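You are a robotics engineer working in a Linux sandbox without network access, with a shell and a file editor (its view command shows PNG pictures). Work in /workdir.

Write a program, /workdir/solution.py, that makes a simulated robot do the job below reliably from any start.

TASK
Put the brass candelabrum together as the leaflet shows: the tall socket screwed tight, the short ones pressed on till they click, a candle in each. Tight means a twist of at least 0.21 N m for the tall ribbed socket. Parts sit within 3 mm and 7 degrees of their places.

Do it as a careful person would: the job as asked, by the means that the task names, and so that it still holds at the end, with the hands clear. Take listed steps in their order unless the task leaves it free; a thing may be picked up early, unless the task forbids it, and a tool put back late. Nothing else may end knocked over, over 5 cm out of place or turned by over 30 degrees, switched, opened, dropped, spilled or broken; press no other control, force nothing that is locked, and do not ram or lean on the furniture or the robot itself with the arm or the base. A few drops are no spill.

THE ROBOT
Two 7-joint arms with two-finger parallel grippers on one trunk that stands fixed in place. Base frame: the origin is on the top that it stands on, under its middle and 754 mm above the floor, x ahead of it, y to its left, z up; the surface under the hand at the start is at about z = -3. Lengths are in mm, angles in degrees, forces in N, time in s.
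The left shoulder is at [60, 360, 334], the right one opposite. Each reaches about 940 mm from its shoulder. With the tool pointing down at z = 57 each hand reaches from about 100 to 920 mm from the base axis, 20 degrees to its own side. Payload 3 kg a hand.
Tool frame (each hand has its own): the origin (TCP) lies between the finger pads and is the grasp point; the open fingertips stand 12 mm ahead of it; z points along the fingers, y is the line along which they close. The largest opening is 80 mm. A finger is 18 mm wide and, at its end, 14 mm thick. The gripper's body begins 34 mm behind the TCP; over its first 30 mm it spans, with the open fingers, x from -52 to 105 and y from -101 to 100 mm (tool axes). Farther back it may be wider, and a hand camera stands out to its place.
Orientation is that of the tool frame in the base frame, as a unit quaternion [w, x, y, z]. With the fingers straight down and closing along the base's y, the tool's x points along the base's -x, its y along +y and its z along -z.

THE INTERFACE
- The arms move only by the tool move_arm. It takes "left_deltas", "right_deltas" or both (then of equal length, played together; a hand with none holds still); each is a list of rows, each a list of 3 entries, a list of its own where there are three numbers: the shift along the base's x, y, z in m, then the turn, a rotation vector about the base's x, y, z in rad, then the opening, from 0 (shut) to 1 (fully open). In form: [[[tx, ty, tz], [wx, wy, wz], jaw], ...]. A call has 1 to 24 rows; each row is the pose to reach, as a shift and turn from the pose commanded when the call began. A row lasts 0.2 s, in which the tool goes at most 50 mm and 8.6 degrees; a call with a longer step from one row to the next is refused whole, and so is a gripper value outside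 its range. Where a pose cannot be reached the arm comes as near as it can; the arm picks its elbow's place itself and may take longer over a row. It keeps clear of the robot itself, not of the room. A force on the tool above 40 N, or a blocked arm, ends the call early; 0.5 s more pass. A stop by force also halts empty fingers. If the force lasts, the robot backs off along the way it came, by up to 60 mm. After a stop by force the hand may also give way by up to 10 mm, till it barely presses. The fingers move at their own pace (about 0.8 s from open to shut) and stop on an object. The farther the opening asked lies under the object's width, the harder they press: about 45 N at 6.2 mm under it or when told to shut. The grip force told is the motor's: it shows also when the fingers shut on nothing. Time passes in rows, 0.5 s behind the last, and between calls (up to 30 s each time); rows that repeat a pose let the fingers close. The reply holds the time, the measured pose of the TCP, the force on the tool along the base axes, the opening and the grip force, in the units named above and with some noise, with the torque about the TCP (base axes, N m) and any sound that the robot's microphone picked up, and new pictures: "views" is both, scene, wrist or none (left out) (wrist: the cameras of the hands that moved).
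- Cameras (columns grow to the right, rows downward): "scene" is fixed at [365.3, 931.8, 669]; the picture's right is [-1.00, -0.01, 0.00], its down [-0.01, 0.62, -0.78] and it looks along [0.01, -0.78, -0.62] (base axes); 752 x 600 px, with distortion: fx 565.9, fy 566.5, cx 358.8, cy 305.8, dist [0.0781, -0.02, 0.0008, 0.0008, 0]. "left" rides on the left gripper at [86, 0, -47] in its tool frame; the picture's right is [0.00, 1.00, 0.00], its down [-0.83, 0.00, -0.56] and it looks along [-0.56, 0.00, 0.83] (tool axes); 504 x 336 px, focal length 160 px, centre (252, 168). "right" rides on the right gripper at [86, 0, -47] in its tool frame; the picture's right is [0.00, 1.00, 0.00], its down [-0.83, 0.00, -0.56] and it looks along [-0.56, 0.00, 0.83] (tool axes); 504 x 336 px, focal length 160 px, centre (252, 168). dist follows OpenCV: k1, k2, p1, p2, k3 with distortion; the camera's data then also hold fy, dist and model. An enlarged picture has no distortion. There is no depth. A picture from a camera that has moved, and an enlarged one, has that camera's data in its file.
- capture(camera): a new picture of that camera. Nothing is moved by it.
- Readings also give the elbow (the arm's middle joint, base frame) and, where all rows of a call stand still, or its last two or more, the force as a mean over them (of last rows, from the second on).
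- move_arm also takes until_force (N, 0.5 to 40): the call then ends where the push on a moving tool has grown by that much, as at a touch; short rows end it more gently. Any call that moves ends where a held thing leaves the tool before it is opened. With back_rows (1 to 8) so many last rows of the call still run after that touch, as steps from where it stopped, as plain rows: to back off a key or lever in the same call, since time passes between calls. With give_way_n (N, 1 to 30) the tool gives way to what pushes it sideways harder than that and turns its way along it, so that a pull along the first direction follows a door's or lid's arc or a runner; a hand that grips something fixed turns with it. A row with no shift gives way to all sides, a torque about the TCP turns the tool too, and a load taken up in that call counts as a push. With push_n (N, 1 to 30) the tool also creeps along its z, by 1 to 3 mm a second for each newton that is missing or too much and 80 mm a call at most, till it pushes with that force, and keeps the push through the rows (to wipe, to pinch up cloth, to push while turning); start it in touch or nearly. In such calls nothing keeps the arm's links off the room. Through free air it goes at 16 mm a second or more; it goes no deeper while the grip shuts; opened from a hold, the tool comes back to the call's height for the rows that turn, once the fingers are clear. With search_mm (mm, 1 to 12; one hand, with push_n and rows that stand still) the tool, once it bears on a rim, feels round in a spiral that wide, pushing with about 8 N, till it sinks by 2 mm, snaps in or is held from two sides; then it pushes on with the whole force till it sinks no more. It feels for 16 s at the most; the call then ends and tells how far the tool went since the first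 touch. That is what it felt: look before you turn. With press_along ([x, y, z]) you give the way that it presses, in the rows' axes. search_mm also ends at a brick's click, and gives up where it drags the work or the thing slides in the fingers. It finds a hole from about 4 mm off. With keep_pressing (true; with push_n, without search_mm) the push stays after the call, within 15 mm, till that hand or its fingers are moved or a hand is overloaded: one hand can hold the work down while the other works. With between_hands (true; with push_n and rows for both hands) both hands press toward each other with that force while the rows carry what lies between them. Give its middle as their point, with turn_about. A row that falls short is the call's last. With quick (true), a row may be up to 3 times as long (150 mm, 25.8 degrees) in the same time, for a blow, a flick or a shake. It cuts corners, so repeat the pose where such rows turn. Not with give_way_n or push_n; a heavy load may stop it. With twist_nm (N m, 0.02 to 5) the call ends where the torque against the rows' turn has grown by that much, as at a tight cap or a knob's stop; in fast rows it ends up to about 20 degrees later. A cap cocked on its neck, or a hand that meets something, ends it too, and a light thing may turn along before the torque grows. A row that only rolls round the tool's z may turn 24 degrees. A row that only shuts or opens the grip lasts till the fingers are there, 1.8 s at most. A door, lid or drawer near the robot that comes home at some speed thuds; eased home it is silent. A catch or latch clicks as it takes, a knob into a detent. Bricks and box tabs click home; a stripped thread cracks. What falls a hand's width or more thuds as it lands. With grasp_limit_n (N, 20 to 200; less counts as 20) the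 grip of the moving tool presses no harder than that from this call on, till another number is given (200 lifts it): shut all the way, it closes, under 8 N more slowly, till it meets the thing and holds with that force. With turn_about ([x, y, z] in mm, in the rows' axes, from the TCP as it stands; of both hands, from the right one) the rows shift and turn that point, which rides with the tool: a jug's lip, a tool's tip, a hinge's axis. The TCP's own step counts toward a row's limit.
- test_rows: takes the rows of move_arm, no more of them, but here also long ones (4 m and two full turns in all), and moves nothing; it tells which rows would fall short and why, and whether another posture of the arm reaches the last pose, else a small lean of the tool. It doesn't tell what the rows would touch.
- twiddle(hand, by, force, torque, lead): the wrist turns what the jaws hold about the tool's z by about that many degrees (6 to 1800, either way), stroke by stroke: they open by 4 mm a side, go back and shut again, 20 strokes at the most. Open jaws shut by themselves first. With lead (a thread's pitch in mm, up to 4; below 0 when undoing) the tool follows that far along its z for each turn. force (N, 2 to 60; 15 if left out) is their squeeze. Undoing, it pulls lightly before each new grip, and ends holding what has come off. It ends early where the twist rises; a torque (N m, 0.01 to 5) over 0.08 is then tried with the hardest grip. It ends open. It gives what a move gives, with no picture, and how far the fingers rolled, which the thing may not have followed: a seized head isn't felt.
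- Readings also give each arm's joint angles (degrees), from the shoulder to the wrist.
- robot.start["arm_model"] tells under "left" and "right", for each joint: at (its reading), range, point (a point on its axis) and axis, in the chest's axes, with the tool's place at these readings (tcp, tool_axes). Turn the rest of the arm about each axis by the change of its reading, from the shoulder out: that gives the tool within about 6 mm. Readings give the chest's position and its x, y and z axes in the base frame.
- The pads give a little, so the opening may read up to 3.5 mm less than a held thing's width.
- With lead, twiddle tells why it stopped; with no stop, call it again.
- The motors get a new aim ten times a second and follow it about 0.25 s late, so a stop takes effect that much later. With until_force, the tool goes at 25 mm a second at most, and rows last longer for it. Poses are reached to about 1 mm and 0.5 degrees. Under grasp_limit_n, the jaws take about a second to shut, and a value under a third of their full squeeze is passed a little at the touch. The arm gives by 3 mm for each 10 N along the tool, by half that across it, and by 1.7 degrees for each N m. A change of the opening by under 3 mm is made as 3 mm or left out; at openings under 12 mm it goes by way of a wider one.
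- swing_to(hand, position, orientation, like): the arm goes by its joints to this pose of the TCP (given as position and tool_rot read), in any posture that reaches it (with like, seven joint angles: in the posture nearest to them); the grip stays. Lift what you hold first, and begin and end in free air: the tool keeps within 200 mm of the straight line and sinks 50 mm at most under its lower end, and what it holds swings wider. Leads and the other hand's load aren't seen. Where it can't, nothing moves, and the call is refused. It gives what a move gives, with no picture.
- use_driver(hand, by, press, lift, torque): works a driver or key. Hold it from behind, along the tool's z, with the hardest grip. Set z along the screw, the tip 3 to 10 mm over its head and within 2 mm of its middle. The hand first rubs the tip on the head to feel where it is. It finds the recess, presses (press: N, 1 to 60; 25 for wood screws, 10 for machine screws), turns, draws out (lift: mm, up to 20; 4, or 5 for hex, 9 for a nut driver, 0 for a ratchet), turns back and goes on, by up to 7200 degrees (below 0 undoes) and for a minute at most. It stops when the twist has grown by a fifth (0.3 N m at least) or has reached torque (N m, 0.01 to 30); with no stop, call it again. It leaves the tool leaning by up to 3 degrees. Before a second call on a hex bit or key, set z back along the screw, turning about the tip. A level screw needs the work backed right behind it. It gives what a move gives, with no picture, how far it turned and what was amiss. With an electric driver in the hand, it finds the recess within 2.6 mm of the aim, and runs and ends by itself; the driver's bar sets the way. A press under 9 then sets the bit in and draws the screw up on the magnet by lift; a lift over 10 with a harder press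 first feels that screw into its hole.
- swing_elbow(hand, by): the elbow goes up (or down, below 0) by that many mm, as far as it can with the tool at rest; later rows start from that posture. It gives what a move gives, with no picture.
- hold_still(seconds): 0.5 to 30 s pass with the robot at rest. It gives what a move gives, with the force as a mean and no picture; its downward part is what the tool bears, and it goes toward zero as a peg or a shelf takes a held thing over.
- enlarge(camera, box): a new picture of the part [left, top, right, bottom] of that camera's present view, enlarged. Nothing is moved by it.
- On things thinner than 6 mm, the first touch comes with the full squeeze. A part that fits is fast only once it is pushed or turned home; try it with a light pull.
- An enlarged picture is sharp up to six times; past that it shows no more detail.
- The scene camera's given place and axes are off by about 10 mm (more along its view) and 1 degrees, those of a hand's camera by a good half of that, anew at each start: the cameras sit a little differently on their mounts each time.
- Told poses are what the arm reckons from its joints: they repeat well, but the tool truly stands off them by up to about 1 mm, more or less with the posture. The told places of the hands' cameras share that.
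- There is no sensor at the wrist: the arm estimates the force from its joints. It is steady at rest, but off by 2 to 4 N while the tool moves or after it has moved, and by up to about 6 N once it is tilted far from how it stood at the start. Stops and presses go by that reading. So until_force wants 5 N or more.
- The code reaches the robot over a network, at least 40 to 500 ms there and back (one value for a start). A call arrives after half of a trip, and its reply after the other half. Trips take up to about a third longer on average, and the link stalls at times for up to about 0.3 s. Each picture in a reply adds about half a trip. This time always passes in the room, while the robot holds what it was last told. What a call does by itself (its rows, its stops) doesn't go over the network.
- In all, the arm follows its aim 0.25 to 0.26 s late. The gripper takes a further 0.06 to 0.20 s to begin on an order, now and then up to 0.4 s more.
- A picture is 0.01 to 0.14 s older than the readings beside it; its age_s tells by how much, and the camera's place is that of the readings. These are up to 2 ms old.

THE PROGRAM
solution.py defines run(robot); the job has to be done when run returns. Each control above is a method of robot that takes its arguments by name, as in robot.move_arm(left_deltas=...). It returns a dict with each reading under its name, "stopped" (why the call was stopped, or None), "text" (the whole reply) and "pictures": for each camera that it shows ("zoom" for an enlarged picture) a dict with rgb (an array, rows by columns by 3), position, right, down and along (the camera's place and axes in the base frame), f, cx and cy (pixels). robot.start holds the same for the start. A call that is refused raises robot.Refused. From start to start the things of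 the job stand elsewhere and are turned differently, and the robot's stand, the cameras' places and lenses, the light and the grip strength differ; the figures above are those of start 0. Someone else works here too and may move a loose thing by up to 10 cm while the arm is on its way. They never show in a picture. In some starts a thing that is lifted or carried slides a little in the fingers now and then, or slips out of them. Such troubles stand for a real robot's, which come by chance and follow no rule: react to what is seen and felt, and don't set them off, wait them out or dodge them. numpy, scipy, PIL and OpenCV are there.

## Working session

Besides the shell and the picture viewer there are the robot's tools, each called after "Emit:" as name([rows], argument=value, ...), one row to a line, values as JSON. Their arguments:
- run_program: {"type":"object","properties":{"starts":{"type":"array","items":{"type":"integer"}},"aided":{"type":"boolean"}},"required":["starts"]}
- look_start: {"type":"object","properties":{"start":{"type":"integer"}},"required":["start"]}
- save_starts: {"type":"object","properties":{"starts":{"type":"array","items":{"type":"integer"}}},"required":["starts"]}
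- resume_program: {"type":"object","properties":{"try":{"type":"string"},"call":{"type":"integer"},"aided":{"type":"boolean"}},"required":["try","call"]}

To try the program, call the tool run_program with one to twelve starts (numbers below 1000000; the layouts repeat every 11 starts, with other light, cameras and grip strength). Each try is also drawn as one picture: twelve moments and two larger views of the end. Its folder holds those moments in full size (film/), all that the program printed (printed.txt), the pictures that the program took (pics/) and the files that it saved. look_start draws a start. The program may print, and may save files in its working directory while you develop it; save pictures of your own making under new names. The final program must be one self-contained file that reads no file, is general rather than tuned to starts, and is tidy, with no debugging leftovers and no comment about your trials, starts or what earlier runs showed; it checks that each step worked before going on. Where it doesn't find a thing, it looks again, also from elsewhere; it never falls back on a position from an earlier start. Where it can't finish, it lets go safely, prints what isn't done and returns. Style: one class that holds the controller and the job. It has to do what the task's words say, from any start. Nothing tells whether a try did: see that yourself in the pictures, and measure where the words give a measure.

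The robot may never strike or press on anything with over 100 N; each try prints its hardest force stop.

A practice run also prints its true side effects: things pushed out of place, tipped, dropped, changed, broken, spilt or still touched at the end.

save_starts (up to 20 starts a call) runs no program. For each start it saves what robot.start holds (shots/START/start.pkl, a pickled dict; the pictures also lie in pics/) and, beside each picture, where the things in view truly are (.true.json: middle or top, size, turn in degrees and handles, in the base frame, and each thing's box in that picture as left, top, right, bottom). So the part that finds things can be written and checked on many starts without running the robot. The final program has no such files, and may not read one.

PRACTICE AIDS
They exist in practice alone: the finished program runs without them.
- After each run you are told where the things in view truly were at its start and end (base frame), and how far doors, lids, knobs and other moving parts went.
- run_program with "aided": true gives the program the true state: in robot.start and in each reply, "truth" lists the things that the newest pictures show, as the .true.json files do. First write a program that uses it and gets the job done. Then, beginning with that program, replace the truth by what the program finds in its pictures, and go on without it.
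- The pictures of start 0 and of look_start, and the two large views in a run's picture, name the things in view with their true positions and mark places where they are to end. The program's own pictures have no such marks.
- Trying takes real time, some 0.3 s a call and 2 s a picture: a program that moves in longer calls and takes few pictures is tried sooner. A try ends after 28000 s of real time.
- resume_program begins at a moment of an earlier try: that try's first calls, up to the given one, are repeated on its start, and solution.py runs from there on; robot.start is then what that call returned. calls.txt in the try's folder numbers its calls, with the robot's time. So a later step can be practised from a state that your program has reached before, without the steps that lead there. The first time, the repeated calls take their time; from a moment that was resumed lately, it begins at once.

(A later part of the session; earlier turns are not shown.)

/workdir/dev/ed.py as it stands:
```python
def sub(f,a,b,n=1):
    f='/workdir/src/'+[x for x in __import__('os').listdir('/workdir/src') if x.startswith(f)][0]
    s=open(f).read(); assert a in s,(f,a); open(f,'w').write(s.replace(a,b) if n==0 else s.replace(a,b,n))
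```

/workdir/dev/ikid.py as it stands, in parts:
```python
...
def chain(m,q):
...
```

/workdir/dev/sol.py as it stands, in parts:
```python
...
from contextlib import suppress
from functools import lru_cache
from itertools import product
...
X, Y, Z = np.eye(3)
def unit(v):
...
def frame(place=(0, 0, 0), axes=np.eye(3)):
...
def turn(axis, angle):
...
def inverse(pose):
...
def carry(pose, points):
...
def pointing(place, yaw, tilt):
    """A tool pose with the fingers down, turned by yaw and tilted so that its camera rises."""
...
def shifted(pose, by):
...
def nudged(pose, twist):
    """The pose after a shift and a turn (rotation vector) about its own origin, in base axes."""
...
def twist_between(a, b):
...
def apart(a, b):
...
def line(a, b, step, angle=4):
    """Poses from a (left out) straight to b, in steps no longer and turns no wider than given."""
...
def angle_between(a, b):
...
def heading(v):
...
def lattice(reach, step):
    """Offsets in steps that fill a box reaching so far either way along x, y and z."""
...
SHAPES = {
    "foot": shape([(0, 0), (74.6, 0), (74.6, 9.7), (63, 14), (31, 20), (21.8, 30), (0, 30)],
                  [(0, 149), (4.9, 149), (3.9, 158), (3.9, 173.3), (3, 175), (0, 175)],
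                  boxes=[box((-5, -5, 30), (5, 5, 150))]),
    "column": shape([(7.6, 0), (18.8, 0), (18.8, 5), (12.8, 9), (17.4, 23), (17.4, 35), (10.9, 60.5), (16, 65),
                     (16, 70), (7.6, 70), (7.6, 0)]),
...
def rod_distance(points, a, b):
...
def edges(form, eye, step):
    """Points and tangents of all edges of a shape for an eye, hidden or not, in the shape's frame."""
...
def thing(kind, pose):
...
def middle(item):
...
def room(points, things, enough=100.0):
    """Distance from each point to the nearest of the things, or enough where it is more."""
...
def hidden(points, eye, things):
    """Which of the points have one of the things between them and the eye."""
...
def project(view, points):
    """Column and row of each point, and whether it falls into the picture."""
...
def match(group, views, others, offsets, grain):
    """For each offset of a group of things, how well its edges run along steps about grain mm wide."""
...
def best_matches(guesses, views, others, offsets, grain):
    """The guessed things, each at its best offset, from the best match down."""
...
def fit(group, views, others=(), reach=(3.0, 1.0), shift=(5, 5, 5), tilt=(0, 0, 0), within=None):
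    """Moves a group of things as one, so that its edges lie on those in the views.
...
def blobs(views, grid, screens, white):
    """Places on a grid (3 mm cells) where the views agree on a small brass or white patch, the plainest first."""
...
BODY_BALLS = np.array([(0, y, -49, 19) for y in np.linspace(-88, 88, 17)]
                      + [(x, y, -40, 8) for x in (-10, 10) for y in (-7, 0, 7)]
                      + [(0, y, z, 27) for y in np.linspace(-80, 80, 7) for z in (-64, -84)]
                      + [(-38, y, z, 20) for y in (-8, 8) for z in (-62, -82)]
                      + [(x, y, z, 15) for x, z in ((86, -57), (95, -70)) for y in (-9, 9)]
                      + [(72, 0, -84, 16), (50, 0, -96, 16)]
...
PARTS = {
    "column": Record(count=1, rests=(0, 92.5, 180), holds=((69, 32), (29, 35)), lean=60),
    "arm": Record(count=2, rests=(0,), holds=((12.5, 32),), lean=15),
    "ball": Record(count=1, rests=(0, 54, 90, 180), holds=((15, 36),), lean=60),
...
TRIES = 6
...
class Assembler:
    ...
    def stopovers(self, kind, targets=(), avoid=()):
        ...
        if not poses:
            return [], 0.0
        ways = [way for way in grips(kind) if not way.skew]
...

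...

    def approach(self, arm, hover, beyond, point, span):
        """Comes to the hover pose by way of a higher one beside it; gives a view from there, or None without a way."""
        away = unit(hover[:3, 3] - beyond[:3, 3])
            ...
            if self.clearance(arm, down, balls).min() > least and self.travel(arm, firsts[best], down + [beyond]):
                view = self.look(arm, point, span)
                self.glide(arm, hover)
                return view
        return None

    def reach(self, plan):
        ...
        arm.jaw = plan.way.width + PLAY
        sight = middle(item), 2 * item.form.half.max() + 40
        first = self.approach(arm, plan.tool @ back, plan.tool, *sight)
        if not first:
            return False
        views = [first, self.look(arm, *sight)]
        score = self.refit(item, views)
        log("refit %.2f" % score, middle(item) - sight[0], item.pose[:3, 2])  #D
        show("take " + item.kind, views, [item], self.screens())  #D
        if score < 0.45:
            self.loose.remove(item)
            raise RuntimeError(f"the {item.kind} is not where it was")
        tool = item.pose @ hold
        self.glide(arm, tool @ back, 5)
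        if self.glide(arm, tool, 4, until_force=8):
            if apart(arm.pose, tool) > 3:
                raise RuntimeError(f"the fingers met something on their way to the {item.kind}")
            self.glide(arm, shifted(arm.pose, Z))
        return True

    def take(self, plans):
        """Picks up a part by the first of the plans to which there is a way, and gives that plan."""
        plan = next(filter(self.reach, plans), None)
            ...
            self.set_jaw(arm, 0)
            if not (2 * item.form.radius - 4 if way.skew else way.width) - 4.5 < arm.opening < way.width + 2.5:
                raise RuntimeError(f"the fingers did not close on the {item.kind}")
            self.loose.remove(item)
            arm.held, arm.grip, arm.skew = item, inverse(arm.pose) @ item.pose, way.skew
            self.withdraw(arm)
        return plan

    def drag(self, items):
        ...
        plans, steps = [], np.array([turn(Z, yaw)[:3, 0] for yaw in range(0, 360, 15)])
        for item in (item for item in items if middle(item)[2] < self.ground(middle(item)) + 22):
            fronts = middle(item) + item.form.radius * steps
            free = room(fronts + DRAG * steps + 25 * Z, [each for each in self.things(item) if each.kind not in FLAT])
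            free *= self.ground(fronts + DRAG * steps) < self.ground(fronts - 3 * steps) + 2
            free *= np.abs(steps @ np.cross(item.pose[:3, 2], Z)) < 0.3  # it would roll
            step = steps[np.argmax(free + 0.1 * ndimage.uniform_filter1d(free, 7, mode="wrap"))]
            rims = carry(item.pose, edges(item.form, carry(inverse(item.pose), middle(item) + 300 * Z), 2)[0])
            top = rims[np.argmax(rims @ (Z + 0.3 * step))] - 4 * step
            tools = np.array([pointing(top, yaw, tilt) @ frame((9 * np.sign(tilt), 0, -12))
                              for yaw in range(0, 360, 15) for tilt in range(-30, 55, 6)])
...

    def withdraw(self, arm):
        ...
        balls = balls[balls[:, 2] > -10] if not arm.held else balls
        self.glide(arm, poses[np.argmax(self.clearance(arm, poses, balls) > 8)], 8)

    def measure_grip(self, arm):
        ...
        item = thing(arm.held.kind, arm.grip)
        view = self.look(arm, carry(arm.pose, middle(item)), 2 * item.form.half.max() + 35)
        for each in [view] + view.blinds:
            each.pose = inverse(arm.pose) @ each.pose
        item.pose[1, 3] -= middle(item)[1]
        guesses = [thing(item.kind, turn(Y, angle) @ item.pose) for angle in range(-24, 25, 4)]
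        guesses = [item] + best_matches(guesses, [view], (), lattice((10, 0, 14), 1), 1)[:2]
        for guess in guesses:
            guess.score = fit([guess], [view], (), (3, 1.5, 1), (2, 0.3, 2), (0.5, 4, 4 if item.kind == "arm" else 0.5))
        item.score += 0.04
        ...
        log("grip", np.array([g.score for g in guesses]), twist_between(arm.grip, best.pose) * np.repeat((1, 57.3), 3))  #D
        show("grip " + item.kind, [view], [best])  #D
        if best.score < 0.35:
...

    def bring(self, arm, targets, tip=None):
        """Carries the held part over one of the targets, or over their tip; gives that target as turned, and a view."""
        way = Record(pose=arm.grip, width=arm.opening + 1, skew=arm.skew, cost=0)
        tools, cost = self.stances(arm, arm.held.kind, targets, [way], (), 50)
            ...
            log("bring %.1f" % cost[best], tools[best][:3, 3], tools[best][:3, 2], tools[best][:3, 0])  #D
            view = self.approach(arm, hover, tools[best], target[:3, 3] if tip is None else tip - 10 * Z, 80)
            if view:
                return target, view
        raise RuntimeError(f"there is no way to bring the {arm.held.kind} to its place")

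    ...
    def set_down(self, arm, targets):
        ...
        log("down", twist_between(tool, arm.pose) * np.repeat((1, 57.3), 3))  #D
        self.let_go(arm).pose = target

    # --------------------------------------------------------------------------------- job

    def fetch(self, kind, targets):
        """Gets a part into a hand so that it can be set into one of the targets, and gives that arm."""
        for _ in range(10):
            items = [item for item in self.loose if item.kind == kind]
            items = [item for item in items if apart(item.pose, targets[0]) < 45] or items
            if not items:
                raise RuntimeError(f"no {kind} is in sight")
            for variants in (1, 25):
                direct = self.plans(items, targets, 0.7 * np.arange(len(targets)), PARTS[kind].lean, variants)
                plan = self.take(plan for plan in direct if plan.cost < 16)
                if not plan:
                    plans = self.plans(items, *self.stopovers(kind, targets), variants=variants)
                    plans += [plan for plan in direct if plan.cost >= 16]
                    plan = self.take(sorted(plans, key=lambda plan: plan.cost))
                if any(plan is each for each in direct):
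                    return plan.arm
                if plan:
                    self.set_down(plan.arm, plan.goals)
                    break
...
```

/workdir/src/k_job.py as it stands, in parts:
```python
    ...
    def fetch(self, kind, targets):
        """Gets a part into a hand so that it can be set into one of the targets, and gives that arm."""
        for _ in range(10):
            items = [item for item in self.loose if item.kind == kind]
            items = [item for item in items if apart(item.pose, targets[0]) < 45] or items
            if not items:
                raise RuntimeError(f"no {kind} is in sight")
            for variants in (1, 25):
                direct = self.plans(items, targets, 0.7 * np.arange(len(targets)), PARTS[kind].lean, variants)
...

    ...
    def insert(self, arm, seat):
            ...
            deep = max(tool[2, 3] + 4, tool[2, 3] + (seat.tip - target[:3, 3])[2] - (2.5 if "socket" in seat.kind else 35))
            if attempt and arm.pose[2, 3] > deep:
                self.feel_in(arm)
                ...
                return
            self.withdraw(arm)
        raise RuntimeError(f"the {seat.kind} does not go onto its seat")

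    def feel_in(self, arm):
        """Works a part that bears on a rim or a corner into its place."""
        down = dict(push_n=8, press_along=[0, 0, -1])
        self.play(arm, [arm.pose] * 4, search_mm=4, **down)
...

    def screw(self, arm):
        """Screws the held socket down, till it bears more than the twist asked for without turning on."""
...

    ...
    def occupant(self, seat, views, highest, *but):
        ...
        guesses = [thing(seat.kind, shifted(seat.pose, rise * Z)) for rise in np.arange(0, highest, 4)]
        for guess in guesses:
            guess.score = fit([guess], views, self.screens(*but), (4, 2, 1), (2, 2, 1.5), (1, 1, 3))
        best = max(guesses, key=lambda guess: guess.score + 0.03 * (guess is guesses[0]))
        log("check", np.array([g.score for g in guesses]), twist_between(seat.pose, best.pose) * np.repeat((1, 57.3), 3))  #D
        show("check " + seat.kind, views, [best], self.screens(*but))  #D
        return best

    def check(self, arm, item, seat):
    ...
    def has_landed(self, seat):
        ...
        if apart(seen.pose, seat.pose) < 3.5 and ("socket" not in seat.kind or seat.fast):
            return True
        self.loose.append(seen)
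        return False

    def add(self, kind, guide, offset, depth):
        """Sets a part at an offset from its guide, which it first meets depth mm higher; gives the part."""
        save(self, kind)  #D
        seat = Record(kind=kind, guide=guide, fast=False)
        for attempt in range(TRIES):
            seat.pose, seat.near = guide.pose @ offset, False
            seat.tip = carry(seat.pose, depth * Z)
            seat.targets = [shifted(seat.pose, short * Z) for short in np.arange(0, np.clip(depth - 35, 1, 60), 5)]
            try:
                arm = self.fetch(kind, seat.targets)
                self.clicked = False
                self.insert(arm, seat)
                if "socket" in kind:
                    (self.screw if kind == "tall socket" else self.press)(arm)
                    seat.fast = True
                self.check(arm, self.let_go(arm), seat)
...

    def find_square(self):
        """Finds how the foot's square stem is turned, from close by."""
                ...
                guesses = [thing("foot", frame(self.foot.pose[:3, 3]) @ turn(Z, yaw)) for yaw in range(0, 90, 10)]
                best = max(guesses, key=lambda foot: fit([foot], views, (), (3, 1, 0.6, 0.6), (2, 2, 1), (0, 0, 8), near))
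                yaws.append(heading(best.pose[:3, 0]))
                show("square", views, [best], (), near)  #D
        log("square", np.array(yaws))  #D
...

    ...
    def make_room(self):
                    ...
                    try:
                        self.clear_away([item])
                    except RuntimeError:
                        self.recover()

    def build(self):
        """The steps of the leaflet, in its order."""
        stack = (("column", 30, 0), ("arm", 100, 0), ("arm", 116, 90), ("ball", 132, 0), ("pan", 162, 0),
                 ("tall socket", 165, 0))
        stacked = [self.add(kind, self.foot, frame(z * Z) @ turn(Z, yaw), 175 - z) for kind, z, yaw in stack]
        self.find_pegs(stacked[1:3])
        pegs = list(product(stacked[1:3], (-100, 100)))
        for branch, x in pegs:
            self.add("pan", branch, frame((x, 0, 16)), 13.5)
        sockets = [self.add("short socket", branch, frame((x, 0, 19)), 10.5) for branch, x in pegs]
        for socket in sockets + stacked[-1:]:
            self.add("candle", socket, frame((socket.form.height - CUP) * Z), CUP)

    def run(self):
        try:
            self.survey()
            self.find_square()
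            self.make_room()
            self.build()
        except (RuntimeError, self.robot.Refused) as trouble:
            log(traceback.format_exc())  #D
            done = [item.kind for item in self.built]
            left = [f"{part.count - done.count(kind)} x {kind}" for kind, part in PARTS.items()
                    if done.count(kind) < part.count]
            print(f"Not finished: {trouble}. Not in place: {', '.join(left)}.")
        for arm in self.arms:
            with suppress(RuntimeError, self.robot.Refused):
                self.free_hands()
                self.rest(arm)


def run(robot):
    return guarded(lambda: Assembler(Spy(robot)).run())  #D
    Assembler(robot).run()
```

```bash
cd /workdir && cp -r src src_v17 && cd dev && cat > x.py <<'E'
from ed import sub
# ---- hand model
sub('d_','''                      + [(0, 0, z, 56) for z in (-135, -170, -205, -225)])''','''                      + [(x, y, -126, 24) for x in (-14, 14) for y in (-70, 70)]
                      + [(0, 0, z, 56) for z in (-135, -170, -205, -245)])''')
# ---- parts
sub('e_','''holds=((30, 30), (23, 30)), lean=60)''','''holds=((30, 30), (23, 30)), lean=15)''')
sub('e_','''PROPPED = 24  # the tilt of a low part that rests on a tray's edge
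''','')
sub('e_','TRIES = 6','TRIES = 8')
sub('e_','''    for (rank, (height, width)), lean in product(enumerate(PARTS[kind].holds), LEANS + tuple(-a for a in LEANS[1:])):
        tool = turn(Z, spin) @ pointing((aside, 0, height + up * min(abs(lean) / 35, 1)), 0, lean + tip) @ pad
        ways.append(Record(pose=inverse(tool), width=width, lean=abs(lean), skew=False, cost=rank / 2 + abs(lean) / 40))
    if "socket" in kind:
        for yaw, tilt in product((yaw for yaw in range(0, 360, 15) if yaw % 180 != 90), range(-45, 46, 15)):
            tool = frame(form.middle) @ turn(X, -90) @ pointing(up * Z, yaw + spin, tilt + tip) @ PAD
            width = 4 * np.ceil(np.abs(tool[:3, 1]) @ form.half / 2)
            ways.append(Record(pose=inverse(tool), width=width, lean=180, skew=True, cost=5 if yaw % 180 else 3))
    return [way for way in ways if (room(BODY_BALLS[:, :3], [thing(kind, way.pose)]) > BODY_BALLS[:, 3]).all()]
''','''    yaws = (-25, 25) if kind == "arm" else (0,)  # held straight, an arm's end would cover the camera
    for (rank, (height, width)), lean, yaw in product(enumerate(PARTS[kind].holds), LEANS, yaws):
        tool = turn(Z, yaw + spin) @ pointing((aside, 0, height + up * min(abs(lean) / 35, 1)), 0, lean + tip) @ pad
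        ways.append(Record(pose=inverse(tool), width=width, lean=abs(lean), skew=False, cost=rank / 2 + abs(lean) / 40))
    yaws = range(-75, 76, 15) if "socket" in kind else (0,) if kind in ("ball", "column") else ()
    for yaw, side, tilt in product(yaws, (0, 180), range(-45, 46, 15)):
        tool = frame(form.middle) @ turn(X, -90) @ pointing((4 + up / 3) * Z, yaw + side + spin, tilt + tip) @ PAD
        width = min(4 * np.ceil(np.abs(tool[:3, 1]) @ form.half / 2), 80 - PLAY)
        ways.append(Record(pose=inverse(tool), width=width, lean=180, skew=True, cost=5 if yaw else 3))
    return [way for way in ways if (room(BODY_BALLS[:, :3], [thing(kind, way.pose)]) > BODY_BALLS[:, 3]).all()]
''')
sub('e_','LEANS = (0, 15, 25, 35, 45, 52, 60, 75, 90, 105, 120, 135)','LEANS = [0] + [side * lean for side in (1, -1) for lean in (15, 25, 35, 45, 52, 60, 75, 90, 105, 120, 135)]')
sub('e_','''def spins(kind):''','''def make_seat(kind, guide, offset, depth, after=()):
    """The place of a part at an offset from its guide, which it first meets depth mm higher.

    after are the seats to look at before it is filled. A socket is caught once it can't simply be lifted off,
    and fast once it is tight or has clicked.
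    """
    return Record(**vars(thing(kind, guide.pose @ offset)), guide=guide, offset=offset, depth=depth, after=after,
                  caught=False, fast=False)


def is_on(item, seat):
    """Whether a part is on a seat, or stuck on its way there."""
    return item.kind == seat.kind and rod_distance(item.pose[:3, 3], seat.pose[:3, 3], seat.tip) < 10


def spins(kind):''')
# ---- control
sub('f_','''        self.loose, self.built, self.clicked = [], [], False
''','''        self.loose, self.built, self.trays, self.foot = [], [], [], None
        self.seat = None  # the seat to which a part is on its way
        self.tried, self.searched = [], []  # tool poses and places that are better not tried again
''')
sub('f_','''        self.clicked |= any(sound in str(reply.get("heard")) for sound in ("snap", "click"))
''','''        sounds = [sound for sound in ("snap", "click", "pop") if sound in str(reply.get("heard"))]
        if sounds and self.seat:
            self.seat.caught = "pop" not in sounds
''')
sub('f_','''    def play(self, arm, poses, **options):''','''    def play(self, arm, poses, slack=3.5, **options):''')
sub('f_','apart(arm.pose, some[-1]) > 3.5:','apart(arm.pose, some[-1]) > slack:')
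sub('f_','''(not options or "limit" in stop):''','''(not options or "limit" in stop and "push_n" not in options):''')
sub('f_','''                                    + np.abs(joints - arm.joints)[good].max(1) / 300)
''','''                                    + np.abs(joints - arm.joints)[good].max(1) / 300)
        for pose in self.tried:
            cost += 3 * np.exp(-np.sum(((tools - pose) / (0.6, 0.6, 0.6, 70)) ** 2, axis=(1, 2)))
''')
sub('f_','''                rows = np.maximum(moves @ (1, 100) / np.clip(2 * gaps, 6, 40), np.degrees(moves[:, 1]) / 7.5) + 1e-6
''','''                sinking = -np.diff(np.minimum(way[:, 2, 3], 110))
                rows = 1e-6 + np.max([moves @ (1, 100) / np.clip(2 * gaps, 6, 40), 7.7 * moves[:, 1], sinking / 6], 0)
''')
sub('f_','''"""The rows of a free way to the goal, slow where it is narrow, from where the poses beyond are in reach."""''','''"""The rows of a free way to the goal, slow where it is low or narrow; the poses beyond must be in reach."""''')
sub('f_','''        poses = self.route(arm, goal, beyond)
        if poses:
''','''        poses = self.route(arm, goal, beyond)
        for _ in range(2):
            if not poses and self.clearance(arm, [arm.pose], self.bulk(arm), arm.joints[None])[0] < 7:
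                self.back_off(arm)
                poses = self.route(arm, goal, beyond)
        if poses:
''')
sub('f_','''                self.play(arm, poses, until_force=12)''','''                self.play(arm, poses, np.inf, until_force=12)''')
# ---- seeing
sub('g_','''    def view(self, arm, picture):
        told = frame(picture["position"], np.transpose([picture[key] for key in ("right", "down", "along")]))
        fingers = [arm.pose @ np.diag((1, side, 1, 1)) @ frame(arm.opening / 2 * Y) for side in (-1, 1)]
''','''    @staticmethod
    def fingers(arm):
        return [thing("finger", arm.pose @ np.diag((1, side, 1, 1)) @ frame(arm.opening / 2 * Y)) for side in (-1, 1)]

    def view(self, arm, picture):
        told = frame(picture["position"], np.transpose([picture[key] for key in ("right", "down", "along")]))
''')
sub('g_','blinds=[thing("finger", pose) for pose in fingers])','blinds=self.fingers(arm))')
sub('g_','''        """Views of a point from a step to either side, past what the hand holds."""''','''        """Views of a point from a step to either side, past the fingers and what they hold."""''')
sub('g_','''        for side in (1, -1):
            for aside, up in ((32, 0), (32, 25), (20, 25)):
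                poses = line(home, shifted(home, up * Z) @ frame(side * aside * Y), 11)
''','''        blinds = self.fingers(arm) + ([thing(arm.held.kind, home @ arm.grip)] if arm.held else [])
        marks, eye = point + lattice((8, 8, 8), 8), (home @ CAMERA)[:3, 3]
        for side in (1, -1):
            steps = [home[:3, :3] @ (ahead, side * aside, 0) + up * Z
                     for ahead, aside, up in product((0, 30, -30), (32, 50, 20), (0, 25))]
            cost = [hidden(marks - step, eye, blinds).mean() + rank / 30 for rank, step in enumerate(steps)]
            for best in np.argsort(cost):
                poses = line(home, shifted(home, steps[best]), 11)
''')
sub('a_','from itertools import product','from itertools import chain, islice, product')
E
python3 x.py
cat > ../src/i_search.py <<'E'
    def screens(self, *but):
        """The things that can hide a part."""
        return [item for item in self.things(*but) if item.kind not in FLAT + ("clutter", "arm guard")]

    def showing(self, views, point, *but):
        """Those of the views in which nothing hides a point."""
        return [view for view in views if project(view, point)[2]
                and not hidden(point[None], view.pose[:3, 3], self.screens(*but) + view.blinds)[0]]

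    def ground(self, places):
        """The height of the table or tray under each place."""
        gaps = np.array([np.abs(carry(inverse(tray.pose), places))[..., :2].max(-1) for tray in self.trays])
        heights = np.array([tray.pose[2, 3] for tray in self.trays])
        return heights[gaps.argmin(0)] + SHAPES["tray"].height * (gaps.min(0) < SHAPES["tray"].radius)

    def missing(self, kinds=PARTS):
        known = [item.kind for item in self.loose + self.built + [arm.held for arm in self.arms if arm.held]]
        return [kind for kind in kinds if known.count(kind) < PARTS[kind].count]

    def refit(self, item, views, *but):
        """Corrects the pose of a loose part by the views, and gives the share of its edges that they bear out."""
        others = self.screens(item, *but)
        score = fit([item], views, others, (4, 2, 1), (3, 3, 1.5), (5, 5, 8))
        place = np.r_[middle(item)[:2], self.ground(middle(item))]
        for tilt in PARTS[item.kind].rests:
            flat = resting(item.kind, place, tilt, heading(item.pose[:3, 2]) + 90)
            if angle_between(flat[:3, 2], item.pose[:3, 2]) < 5 and abs(flat[2, 3] - item.pose[2, 3]) < 3:
                item.pose = flat @ turn(Z, heading(item.pose[:3, 0] @ flat[:3, :3]))
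                return fit([item], views, others, (1.5, 1), (2, 2, 0.5), (0.1, 0.1, 3))
        return score

    def identify(self, place, views, kinds, least, propped=False):
        """Gives the best score of a missing part near a place, and notes that part if it scores more than least.

        A propped part may lie at any tilt, on an edge or on another thing.
        """
        views = sorted(self.showing(views, place + 10 * Z), key=lambda view: apart(view.pose, frame(place)))[:4]
        if len(views) < 2:
            return least / 2
        heights = set(np.round(self.ground(place + lattice((20, 20, 0), 20))))
        found = []
        for kind in self.missing(kinds):
            grain, reach = (2.5, 20) if propped or kind == "arm" else (1.8, 9 + 0.6 * SHAPES[kind].half.max())
            offsets = lattice((reach, reach, 14 * propped), grain + 0.2) + 11 * propped * Z
            for tilt in range(10, 180, 16) if propped else PARTS[kind].rests:
                yaws = range(0, 180, 3) if kind == "arm" else range(0, 360, 15 if tilt % 180 else 360)
                guesses = [thing(kind, resting(kind, np.r_[place[:2], z], tilt, yaw)) for z in heights for yaw in yaws]
                found += best_matches(guesses, views[:3], (), offsets, grain)[:2]
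        enough = max(0.3, max(item.score for item in found) - 0.2)
        for item in found:
            item.score = (item.score + 3 * self.refit(item, views)) / 4 if item.score > enough else item.score / 2
        best = max(found, key=lambda item: item.score)
        log("identify", place, best.kind, "%.2f" % best.score, middle(best), best.pose[:3, 2], propped)  #D
        if best.score > least and room(middle(best), self.screens()) > 3:
            self.loose.append(best)
        return best.score

    def search(self, views, centre, reach):
        """Notes the missing parts that lie within reach of a place; doubtful spots are looked at from close by."""
        grid = centre + lattice(reach, 3).reshape(2 * (reach[0] // 3) + 1, -1, 3)
        grid[..., 2] = self.ground(grid) + 8
        spots = [Record(place=place, kinds=kinds, promise=tint)
                 for kinds in (["candle"], [kind for kind in PARTS if kind != "candle"]) if self.missing(kinds)
                 for tint, place in blobs(views, grid, self.screens(), "candle" in kinds)]

        def is_open(spot):
            return self.missing(spot.kinds) and room(spot.place, self.screens()) > 8

        for spot in filter(is_open, spots):
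            spot.promise += self.identify(spot.place, views, spot.kinds, 0.57)
            spot.promise -= 0.12 * sum(np.linalg.norm(spot.place - place) < 15 for place in self.searched)
        doubts = sorted((spot for spot in spots if spot.promise > 0.45), key=lambda spot: -spot.promise)
        for spot in islice(filter(is_open, doubts), TRIES):
            self.searched.append(spot.place)
            near = next(self.close_ups(spot.place, 200 if self.missing(["arm", "candle"]) else 110), [])
            log("doubt", spot.place, "%.2f" % spot.promise)  #D
            for propped in (False, True):
                if self.identify(spot.place, near, spot.kinds, 0.52, propped) > 0.52:
                    break
            show("doubt", near, self.loose[-1:], self.screens())  #D

    def viewpoints(self, place, floor=150):
        """Takes a hand to one view of a place after another, each from another side, and yields its arm there."""
        arm = min(self.arms, key=lambda arm: (not arm.held, abs(arm.model.point[0, 1] - place[1]) + 200 * arm.resting))
        tools = [pointing((0, 0, 0), yaw, tilt) for yaw in range(0, 360, 30) for tilt in (-15, 5, 30, 55)]
        aims = [CAMERA @ turn(X, angle) @ frame(far * Z) for angle in (0, 20) for far in (170, 220, 300, 400)]
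        tools = np.array([shifted(tool, place - (tool @ aim)[:3, 3]) for tool in tools for aim in aims])
        sights = (tools @ CAMERA)[:, :3, 3] - place
        ring = place + lattice((30, 30, 0), 30) + 10 * Z
        cost = self.ease(arm, tools, self.bulk(arm) + (0, 0, 0, 20)) + np.linalg.norm(sights, axis=1) / 100
        cost += [8 * hidden(ring, place + sight, self.screens()).mean() + 2 * unit(sight)[2] for sight in sights]
        cost[tools[:, 2, 3] < floor] = np.inf
        while np.isfinite(cost.min()):
            best = cost.argmin()
            if self.travel(arm, tools[best]):
                self.tried.append(arm.pose)
                yield arm
                cost += np.maximum(45 - angle_between(sights, sights[best]), 0) / 6
            cost[best] = np.inf

    def look_around(self, place, floor=150):
        """Panoramas of a place from three sides."""
        return [self.panorama(arm) for arm in islice(self.viewpoints(place, floor), 3)]

    def close_ups(self, place, span):
        """Yields pairs of enlarged views of a place, from up to three sides."""
        for arm in islice(self.viewpoints(place), 3):
            yield self.glances(arm, place, span)

    def review(self, centre, reach=(170, 170, 0), views=None):
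        """Forgets the loose parts near a place that are no longer there, and searches there for what is missing."""
        views = views or self.look_around(np.r_[centre[:2], self.ground(centre)])
        for item in list(self.loose):
            point = middle(item)
            good = self.showing(views, point, item)
            if len(good) > 1 and (np.abs(point - centre) < reach)[:2].all() and self.refit(item, good) < 0.42:
                log("gone", item.kind, point)  #D
                self.loose.remove(item)
        self.search(views, centre, reach)
        show("review", views[:2], self.loose, self.screens())  #D

E
```

```text
(no output)
```

```bash
cd /workdir/dev && cat > x.py <<'E'
from ed import sub
sub('j_','''            return [], 0.0''','''            return [], np.zeros(0)''')
sub('j_','''    def approach(self, arm, hover, beyond, point, span):
        """Comes to the hover pose by way of a higher one beside it; gives a view from there, or None without a way."""''','''    def approach(self, arm, hover, beyond):
        """Comes to a pose over and beside the hover pose; tells whether there was a way."""''')
sub('j_','''                view = self.look(arm, point, span)
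                self.glide(arm, hover)
                return view
        return None
''','''                return True
        return False

    def descend(self, arm, goal, step=12.0, force=12):
        """Moves straight to the goal, and stops if something is in the way."""
        if self.glide(arm, goal, step, until_force=force):
            if apart(arm.pose, goal) > 3:
                raise RuntimeError("the hand met something on its way")
            self.glide(arm, shifted(arm.pose, Z))

    def confirm(self, arm, item):
        """A fresh view of a loose part; one that is not there any more is forgotten."""
        view = self.look(arm, middle(item), 2 * item.form.half.max() + 40)
        if self.showing([view], middle(item), item) and self.refit(thing(item.kind, item.pose), [view], item) < 0.4:
            show("gone " + item.kind, [view], [item], self.screens())  #D
            self.loose.remove(item)
            raise RuntimeError(f"the {item.kind} is not where it was")
        return view
''')
sub('j_','''        sight = middle(item), 2 * item.form.half.max() + 40
        first = self.approach(arm, plan.tool @ back, plan.tool, *sight)
        if not first:
            return False
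        views = [first, self.look(arm, *sight)]
        score = self.refit(item, views)
        log("refit %.2f" % score, middle(item) - sight[0], item.pose[:3, 2])  #D
        show("take " + item.kind, views, [item], self.screens())  #D
        if score < 0.45:
            self.loose.remove(item)
            raise RuntimeError(f"the {item.kind} is not where it was")
        tool = item.pose @ hold
        self.glide(arm, tool @ back, 5)
        if self.glide(arm, tool, 4, until_force=8):
            if apart(arm.pose, tool) > 3:
                raise RuntimeError(f"the fingers met something on their way to the {item.kind}")
            self.glide(arm, shifted(arm.pose, Z))
        return True
''','''        if not self.approach(arm, plan.tool @ back, plan.tool):
            return False
        first = self.confirm(arm, item)
        self.descend(arm, plan.tool @ back)
        views = [first, self.confirm(arm, item)]
        self.refit(item, views)
        log("refit", twist_between(plan.tool, item.pose @ hold) * np.repeat((1, 57.3), 3))  #D
        show("take " + item.kind, views, [item], self.screens())  #D
        self.glide(arm, item.pose @ hold @ back, 5)
        self.descend(arm, item.pose @ hold, 4, 8)
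        return True
''')
sub('j_','''"""Picks up a part by the first''','''"""Grasps a part by the first''')
sub('j_','''(2 * item.form.radius - 4 if way.skew''','''(2 * item.form.half.min() - 4 if way.skew''')
sub('j_','''inverse(arm.pose) @ item.pose, way.skew
            self.withdraw(arm)
''','''inverse(arm.pose) @ item.pose, way.skew
''')
sub('j_','''        for item in (item for item in items if middle(item)[2] < self.ground(middle(item)) + 22):
''','''        for item in (item for item in items if item.form.height < 45 and abs(item.pose[2, 2]) > 0.99):
''')
sub('j_','''            free *= np.abs(steps @ np.cross(item.pose[:3, 2], Z)) < 0.3  # it would roll
''','')
sub('j_','''            rims = carry(item.pose, edges(item.form, carry(inverse(item.pose), middle(item) + 300 * Z), 2)[0])
            top = rims[np.argmax(rims @ (Z + 0.3 * step))] - 4 * step
''','''            top = middle(item) + item.form.half[2] * Z + (item.form.radius - 5) * step
''')
sub('j_','''            self.withdraw(arm)
            self.loose.remove(item)
            self.recover()
''','''            self.withdraw(arm)
            self.loose.remove(item)
            self.review(middle(item))
''')
sub('j_','''        self.glide(arm, poses[np.argmax(self.clearance(arm, poses, balls) > 8)], 8)''','''        self.glide(arm, poses[np.argmax(self.clearance(arm, poses, balls) > 8)], 8, slack=np.inf)''')
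sub('j_','''        view = self.look(arm, carry(arm.pose, middle(item)), 2 * item.form.half.max() + 35)
        for each in [view] + view.blinds:
            each.pose = inverse(arm.pose) @ each.pose
''','''        spans = [2 * item.form.half.max() + 35] + [60] * (item.kind == "arm")
        views = [self.look(arm, carry(arm.pose, middle(item)), span) for span in spans]
        for each in chain(views, *(view.blinds for view in views)):
            each.pose = inverse(arm.pose) @ each.pose
''')
sub('j_','best_matches(guesses, [view], ()','best_matches(guesses, views, ()')
sub('j_','fit([guess], [view], ()','fit([guess], views, ()')
sub('j_','show("grip " + item.kind, [view]','show("grip " + item.kind, views')
sub('j_','''        way = Record(pose=arm.grip, width=arm.opening + 1''','''        self.withdraw(arm)
        way = Record(pose=arm.grip, width=arm.opening + 1''')
sub('j_','''            view = self.approach(arm, hover, tools[best], target[:3, 3] if tip is None else tip - 10 * Z, 80)
            if view:
                return target, view
''','''            if self.approach(arm, hover, tools[best]):
                view = self.look(arm, target[:3, 3] if tip is None else tip - 10 * Z, 80)
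                self.descend(arm, hover)
                return target, view
''')
sub('j_','''        self.let_go(arm).pose = target
''','''        self.let_go(arm).pose = target

    def draw_back(self):
        """Takes both hands off what they last worked on."""
        for arm in self.arms:
            if not arm.held and arm.jaw < arm.opening - 3:
                self.set_jaw(arm, arm.opening + PLAY)
            if not arm.resting:
                self.withdraw(arm)

    def empty_hands(self):
        """Sets a held part down on a free spot or where it came from; at worst, gently on what is below it."""
        for arm in (arm for arm in self.arms if arm.held):
            poses, onward = self.stopovers(arm.held.kind)
            for _ in range(3):
                with suppress(RuntimeError):
                    if arm.held:
                        self.set_down(arm, [poses[i] for i in np.argsort(onward)] + [arm.held.pose])
            if arm.held:
                self.glide(arm, shifted(arm.pose, -arm.pose[2, 3] * Z), 5, slack=np.inf, until_force=7)
                self.let_go(arm)
''')
s=open('/workdir/src/k_job.py').read()
a=s.index('    def screw(self'); b=s.index('    def find_square(self')
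s=s[:a]+'''    def regrasp(self, seat, items):
        """Grasps a socket that is already caught on its seat and stands it upright; gives that arm."""
        plan = self.take(self.plans(items, seat.targets, lean=0) or self.plans(items, seat.targets, lean=15, variants=9))
        if not plan:
            raise RuntimeError(f"the {seat.kind} cannot be grasped on its seat")
        part = plan.item.pose
        upright = nudged(part, np.r_[0, 0, 0, np.cross(part[:3, 2], Z)])
        self.play(plan.arm, line(plan.arm.pose, upright @ inverse(plan.arm.grip), 1, 1), until_force=12)
        return plan.arm

    def screw(self, arm, seat):
        """Screws the held socket down, till it bears more than the twist asked for without turning on."""
        axis, seat.caught = (arm.pose @ arm.grip)[:2, 3], True
        for _ in range(12):
            centred = pointing((*axis, arm.pose[2, 3]), heading(-arm.pose[:3, 0]), 0)
            if apart(arm.pose, centred) > 1.2 or angle_between(arm.pose[:3, 2], -Z) > 2:
                self.set_jaw(arm, 46)
                self.glide(arm, centred, 2)
            if self.read(self.robot.twiddle(hand=arm.name, by=540, force=20, torque=1.5 * TIGHT, lead=1.25))["stopped"]:
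                self.set_jaw(arm, 0)
                idle, borne = arm.torque[2], 0
                for _ in range(8):
                    if borne < 1.6 * TIGHT:
                        self.play(arm, [arm.pose @ turn(Z, 0.35)] * 5)
                        borne = max(borne, arm.torque[2] - idle)
                if borne > 1.2 * TIGHT:
                    return
        raise RuntimeError("the tall socket does not get tight")

    def press(self, arm, seat):
        """Presses the held socket down, harder and harder, till it clicks; one that clicked before is pressed home."""
        least = 30 if seat.caught else 22
        for force in (10, 14, 18, 22, 26, 30, 30, 30):
            self.play(arm, [arm.pose] * 6, push_n=force, press_along=DOWN)
            if seat.caught and force >= least:
                break
        else:
            self.glide(arm, shifted(arm.pose, -4 * Z), 0.3, until_force=6)
        self.play(arm, [arm.pose] * 6, push_n=3, press_along=DOWN)
        if not seat.caught:
            raise RuntimeError("the short socket does not click")

    def occupant(self, seat, views, others):
        """The part as the views show it on a seat, or stuck on its way there, with its score."""
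        yaws = (0, -4, 4) if seat.kind == "arm" else (0,)
        guesses = [thing(seat.kind, shifted(seat.pose, rise * Z) @ turn(Z, yaw))
                   for rise in np.arange(0, seat.depth + 4, 4) for yaw in yaws]
        for guess in guesses:
            guess.score = fit([guess], views, others, (4, 3, 2, 1), (2, 2, 1.5), (4, 4, 3))
        best = max(guesses, key=lambda guess: guess.score + 0.03 * (apart(guess.pose, seat.pose) < 3))
        log("check", seat.kind, "%.2f" % best.score, twist_between(seat.pose, best.pose) * np.repeat((1, 57.3), 3))  #D
        show("check " + seat.kind, views, [best], others)  #D
        return best

    def inspect(self, seat, arm=None):
        """Looks whether a seat holds its part, first with this arm from where it is; a part that sits amiss is loose."""
        there = [item for item in self.loose if is_on(item, seat)]
        self.built += [seat] * (seat not in self.built)
        sight = middle(seat), 2 * seat.form.half.max() + 50
        seen, sits = [], False
        for views in chain([self.glances(arm, *sight)] if arm else [], self.close_ups(*sight)):
            part = self.occupant(seat, views, self.screens(seat, *there))
            seen += [part] * (part.score > 0.47)
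            level = angle_between(part.pose[:3, 2], Z) < (3.5 if "socket" in seat.kind else 6)
            sits = part in seen and level and apart(part.pose, seat.pose) < 3.5
            if sits:
                break
        self.loose = [item for item in self.loose if item not in there]
        if sits and (seat.fast or "socket" not in seat.kind):
            return True
        self.built.remove(seat)
        self.loose += sorted(seen, key=lambda part: part.score)[-1:]
        seat.caught, seat.fast = seat.caught and bool(seen), False
        return False

    def add(self, seat):
        """Sets a part onto a seat, fastens it if it is a socket, and looks whether it sits."""
        save(self, seat.kind)  #D
        if not all([self.inspect(other) for other in seat.after]):
            raise RuntimeError(f"a {seat.after[0].kind} has moved from its place")
        seat.pose = seat.guide.pose @ seat.offset
        seat.targets = [shifted(seat.pose, short * Z) for short in np.arange(0, np.clip(seat.depth - 35, 1, 60), 5)]
        there = [item for item in self.loose if is_on(item, seat)]
        seat.caught = seat.caught and bool(there) and "socket" in seat.kind
        arm = self.regrasp(seat, there) if seat.caught else self.fetch(seat.kind, seat.targets)
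        self.seat = seat
        if not seat.caught:
            self.insert(arm, seat)
        try:
            if "socket" in seat.kind:
                (self.screw if seat.kind == "tall socket" else self.press)(arm, seat)
                seat.fast = True
        finally:
            if arm.held:
                self.let_go(arm)
        sits, self.seat = self.inspect(seat, arm), None
        if not sits:
            raise RuntimeError(f"the {seat.kind} does not sit in its place")

    def fill(self, seats):
        for seat in seats:
            if seat not in self.built:
                self.add(seat)

    def recover(self, place):
        """Empties the hands after a mishap at a place, and looks anew: there, and all over if a part is missing."""
        if self.seat and self.seat not in self.built:
            self.built.append(self.seat)  # its part may have landed on it
        self.draw_back()
        if np.linalg.norm((place - self.foot.pose[:3, 3])[:2]) < 180:
            self.find_foot()
        self.empty_hands()
        if self.seat:
            self.inspect(self.seat)
            self.seat = None
        self.review(place)
        if self.missing():
            self.review(*WORK_AREA, [view for arm in self.arms for view in self.overlook(arm, STATIONS)])

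    def persist(self, step, *arguments):
        """Does a step of the job, and after a mishap again, for as long as the job gets on."""
        failures, place = [], None
        while True:
            try:
                if place is not None:
                    self.recover(place)
                    place = None
                return step(*arguments)
            except (RuntimeError, self.robot.Refused):
                log("TROUBLE", sys.exc_info()[1])  #D
                save(self, "trouble")  #D
                failures.append(len(self.built))
                if failures.count(failures[-1]) == TRIES:
                    raise
                self.tried.append(min(self.arms, key=lambda arm: arm.resting).pose)
                place = self.tried[-1][:3, 3] if place is None else place

    def move_work(self, pose):
        """Notes a new pose of the foot, with all that is on it."""
        motion = pose @ inverse(self.foot.pose)
        for item in self.built + [item for item in self.loose if self.seat and is_on(item, self.seat)]:
            item.pose = motion @ item.pose

    def find_foot(self):
        """Looks whether the work still stands where it did, and finds it anew if not."""
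        foot = thing("foot", self.foot.pose)
        views = self.look_around(middle(foot), 300)
        best_matches([foot], views, (), lattice((130, 130, 0), 4), 4)
        score = fit([foot], views, (), (6, 3, 1.5), (4, 4, 0.5))
        log("foot %.2f" % score, (foot.pose - self.foot.pose)[:3, 3])  #D
        if score > 0.35 and apart(foot.pose, self.foot.pose) > 3:
            self.move_work(foot.pose)
            branch = next((item for item in self.built if item.kind == "arm" and item is not self.seat), None)
            if branch:
                yaws = np.arange(-44, 45)
                scores = [match([thing("arm", branch.pose @ turn(Z, yaw))], views, (), Z[None] * 0, 2) for yaw in yaws]
                self.move_work(foot.pose @ turn(Z, yaws[np.argmax(scores)]))
            else:
                self.find_square()

'''+s[b:]
a=s.index('    def build(self'); b=s.index('def run(robot)')
s=s[:a]+'''    def build(self):
        """The steps of the leaflet, in its order."""
        stack = (("column", 30, 0), ("arm", 100, 0), ("arm", 116, 90), ("ball", 132, 0), ("pan", 162, 0),
                 ("tall socket", 165, 0))
        stem = [make_seat(kind, self.foot, frame(z * Z) @ turn(Z, yaw), 175 - z) for kind, z, yaw in stack]
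        pans = [make_seat("pan", branch, frame((x, 0, 16)), 13.5) for branch in stem[1:3] for x in (-100, 100)]
        sockets = [make_seat("short socket", pan.guide, shifted(pan.offset, 3 * Z), 10.5, [pan]) for pan in pans]
        candles = [make_seat("candle", cup, frame((cup.form.height - CUP) * Z), CUP) for cup in sockets + stem[-1:]]
        candles[0].after = sockets  # the jolt of one click can tip a socket that clicked before
        self.persist(self.find_square)
        self.persist(self.fill, stem[:1])
        self.persist(self.make_room)
        self.persist(self.fill, stem)
        self.persist(self.find_pegs, stem[1:3])
        self.persist(self.fill, pans + sockets + candles)
        for candle in candles:
            self.persist(self.inspect, candle)
        self.persist(self.fill, candles)

    def run(self):
        try:
            self.survey()
            self.build()
        except (RuntimeError, self.robot.Refused) as trouble:
            log(traceback.format_exc())  #D
            done = [item.kind for item in self.built if item is not self.seat]
            left = [f"{part.count - done.count(kind)} x {kind}" for kind, part in PARTS.items()
                    if done.count(kind) < part.count]
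            print(f"Not finished: {trouble}. Not in place: {', '.join(left) or 'nothing that is known'}.")
        for step in [self.draw_back, self.empty_hands] + [partial(self.rest, arm) for arm in self.arms]:
            with suppress(RuntimeError, self.robot.Refused):
                step()


'''+s[b:]
open('/workdir/src/k_job.py','w').write(s)
sub('a_','import lru_cache','import lru_cache, partial')
sub('e_','FLAT = ','DOWN = [0, 0, -1]\nFLAT = ')
sub('j_','press_along=[0, 0, -1]','press_along=DOWN')
sub('k_','press_along=[0, 0, -1]','press_along=DOWN')
sub('k_','''                    try:
                        self.clear_away([item])
                    except RuntimeError:
                        self.recover()
''','''                    self.clear_away([item])
''')
sub('k_','''            if attempt and arm.pose[2, 3] > deep:''','''            if (attempt or seat.kind == "arm") and arm.pose[2, 3] > deep:''')
sub('k_','''                return
            self.withdraw(arm)
''','''                return
''')
sub('k_','''                best = max(guesses, key=lambda foot: fit([foot], views, (), (3, 1, 0.6, 0.6), (2, 2, 1), (0, 0, 8), near))
                yaws.append(heading(best.pose[:3, 0]))
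''','''                for guess in guesses:
                    guess.score = fit([guess], views, (), (3, 1, 0.6, 0.6), (2, 2, 1), (0, 0, 8), near)
                best = max(guesses, key=lambda guess: guess.score)
                if best.score < 0.5:
                    raise RuntimeError("the foot is not where it was")
                yaws.append(heading(best.pose[:3, 0]))
''')
sub('k_','''        for _ in range(10):
            items = [item for item in self.loose if item.kind == kind]
''','''        for _ in range(10):
            for place in WORK_AREA[0] + lattice((1, 2, 0), 1)[::2] * (150, 230, 0):
                if not any(item.kind == kind for item in self.loose):
                    self.review(place, (200, 200, 0))
            items = [item for item in self.loose if item.kind == kind]
''')
sub('k_','seat.tip','tip_of(seat)',0)
sub('e_','seat.tip','tip_of(seat)',0)
sub('e_','''def is_on(item, seat):''','''def tip_of(seat):
    return carry(seat.pose, seat.depth * Z)


def is_on(item, seat):''')
E
python3 x.py; sed -n '/def aim/,/def feel_in/p;/def find_square/,/def build/p' ../src/k_job.py
```

```text
    def aim(self, arm, seat):
        """Brings the held part just over its seat, by what the camera shows of both; gives the pose to lower it to."""
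        near = tip_of(seat) - 10 * Z, 32
        target, first = self.bring(arm, seat.targets, tip_of(seat))
        seat.near = True
        views = [first] + self.glances(arm, near[0], 80)
        self.measure_grip(arm)
        for view, aside in product(views, (-1.5, 1.5)):
            view.blinds.append(thing(seat.kind, view.tool @ frame(aside * Y + X) @ arm.grip))
        group = [thing(item.kind, item.pose) for item in self.built]
        guide = group[self.built.index(seat.guide)]
        score = fit(group, views, (), (5, 2), (3, 3, 1), within=near)
        log("aim %.2f" % score, (guide.pose - seat.guide.pose)[:3, 3])  #D
        score = max(score, fit([guide], views, group, (1.5, 1), (1, 1, 0.5), within=(tip_of(seat), 20)))
        shift = (guide.pose - seat.guide.pose)[:3, 3]
        log("aim %.2f" % score, shift)  #D
        show("aim " + seat.kind, views, group, (), near)  #D
        if score < 0.4:
            raise RuntimeError(f"the place for the {seat.kind} is not where it was")
        return shifted(target, shift)

    def insert(self, arm, seat):
        """Lowers the held part onto its seat; a socket stops a little higher, where its thread or catch begins."""
        for attempt in range(3):
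            target = self.aim(arm, seat)
            tool = target @ inverse(arm.grip)
            for over, step in ((7, 3), (3, 1)):
                self.glide(arm, shifted(tool, (tip_of(seat)[2] - target[2, 3] + over) * Z), step)
            log("off", twist_between(tool, arm.pose) * np.repeat((1, 57.3), 3))  #D
            self.glide(arm, shifted(tool, -Z), 2, until_force=7)
            log("end", twist_between(tool, arm.pose) * np.repeat((1, 57.3), 3))  #D
            deep = max(tool[2, 3] + 4, tool[2, 3] + (tip_of(seat) - target[:3, 3])[2] - (2.5 if "socket" in seat.kind else 35))
            if (attempt or seat.kind == "arm") and arm.pose[2, 3] > deep:
                self.feel_in(arm)
            if arm.pose[2, 3] < deep:
                return
        raise RuntimeError(f"the {seat.kind} does not go onto its seat")

    def feel_in(self, arm):
    def find_square(self):
        """Finds how the foot's square stem is turned, from close by."""
        arm, near, yaws = self.arms[0], (carry(self.foot.pose, 148 * Z), 30), []
        for side in (-30, 0, 30, 60):
            tool = pointing((0, 0, 0), side, 0)
            if self.travel(arm, shifted(tool, near[0] - carry(tool, np.array((25, 0, 70))))):
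                views = [self.look(arm, near[0], 50)]
                guesses = [thing("foot", frame(self.foot.pose[:3, 3]) @ turn(Z, yaw)) for yaw in range(0, 90, 10)]
                for guess in guesses:
                    guess.score = fit([guess], views, (), (3, 1, 0.6, 0.6), (2, 2, 1), (0, 0, 8), near)
                best = max(guesses, key=lambda guess: guess.score)
                if best.score < 0.5:
                    raise RuntimeError("the foot is not where it was")
                yaws.append(heading(best.pose[:3, 0]))
                show("square", views, [best], (), near)  #D
        log("square", np.array(yaws))  #D
        if not yaws:
            raise RuntimeError("the foot's stem cannot be looked at")
        mean = np.angle(np.exp(4j * np.radians(yaws)).sum(), deg=True) / 4
        self.foot.pose = frame(self.foot.pose[:3, 3]) @ turn(Z, mean + np.median((yaws - mean + 45) % 90 - 45))

    def find_pegs(self, branches):
        """Finds how the arms have come to lie within their play on the stem."""
        arm = next(arm for arm in self.arms if not arm.resting)
        self.travel(arm, shifted(arm.pose, 50 * Z))
        views = self.glances(arm, middle(branches[0]), 260)
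        for branch in branches:
            guesses = [thing("arm", branch.pose @ turn(Z, yaw)) for yaw in (-4, -2, 0, 2, 4)]
            others = [item for item in self.built if item is not branch]
            best = max(guesses, key=lambda guess: fit([guess], views, others, (3, 2, 1), (2, 2, 1), (0, 0, 2)))
            log("pegs", twist_between(branch.pose, best.pose) * np.repeat((1, 57.3), 3))  #D
            branch.pose = frame(branch.pose[:3, 3], best.pose[:3, :3])
        show("pegs", views, branches, self.built)  #D

    def make_room(self):
        """Moves away the parts that could no longer be grasped once the arms are on."""
        crown = [thing("arm", self.foot.pose @ frame(z * Z) @ turn(Z, yaw)) for z, yaw in ((100, 0), (116, 90))]
        crown += [thing(kind, branch.pose @ frame((x, 0, 18))) for branch in crown for x in (-100, 100)
                  for kind in ("pan", "short socket")]
        for item in list(self.loose):
            if item.kind not in ("column", "arm") and np.linalg.norm((item.pose - self.foot.pose)[:2, 3]) < 230:
                self.built += crown
                cost = min(self.stances(arm, item.kind, [item.pose], grips(item.kind), [item])[1].min()
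                           for arm in self.arms)
                del self.built[-len(crown):]
                if cost > 15:
                    log("make room", item.kind, middle(item), cost)  #D
                    self.clear_away([item])

    def build(self):
```

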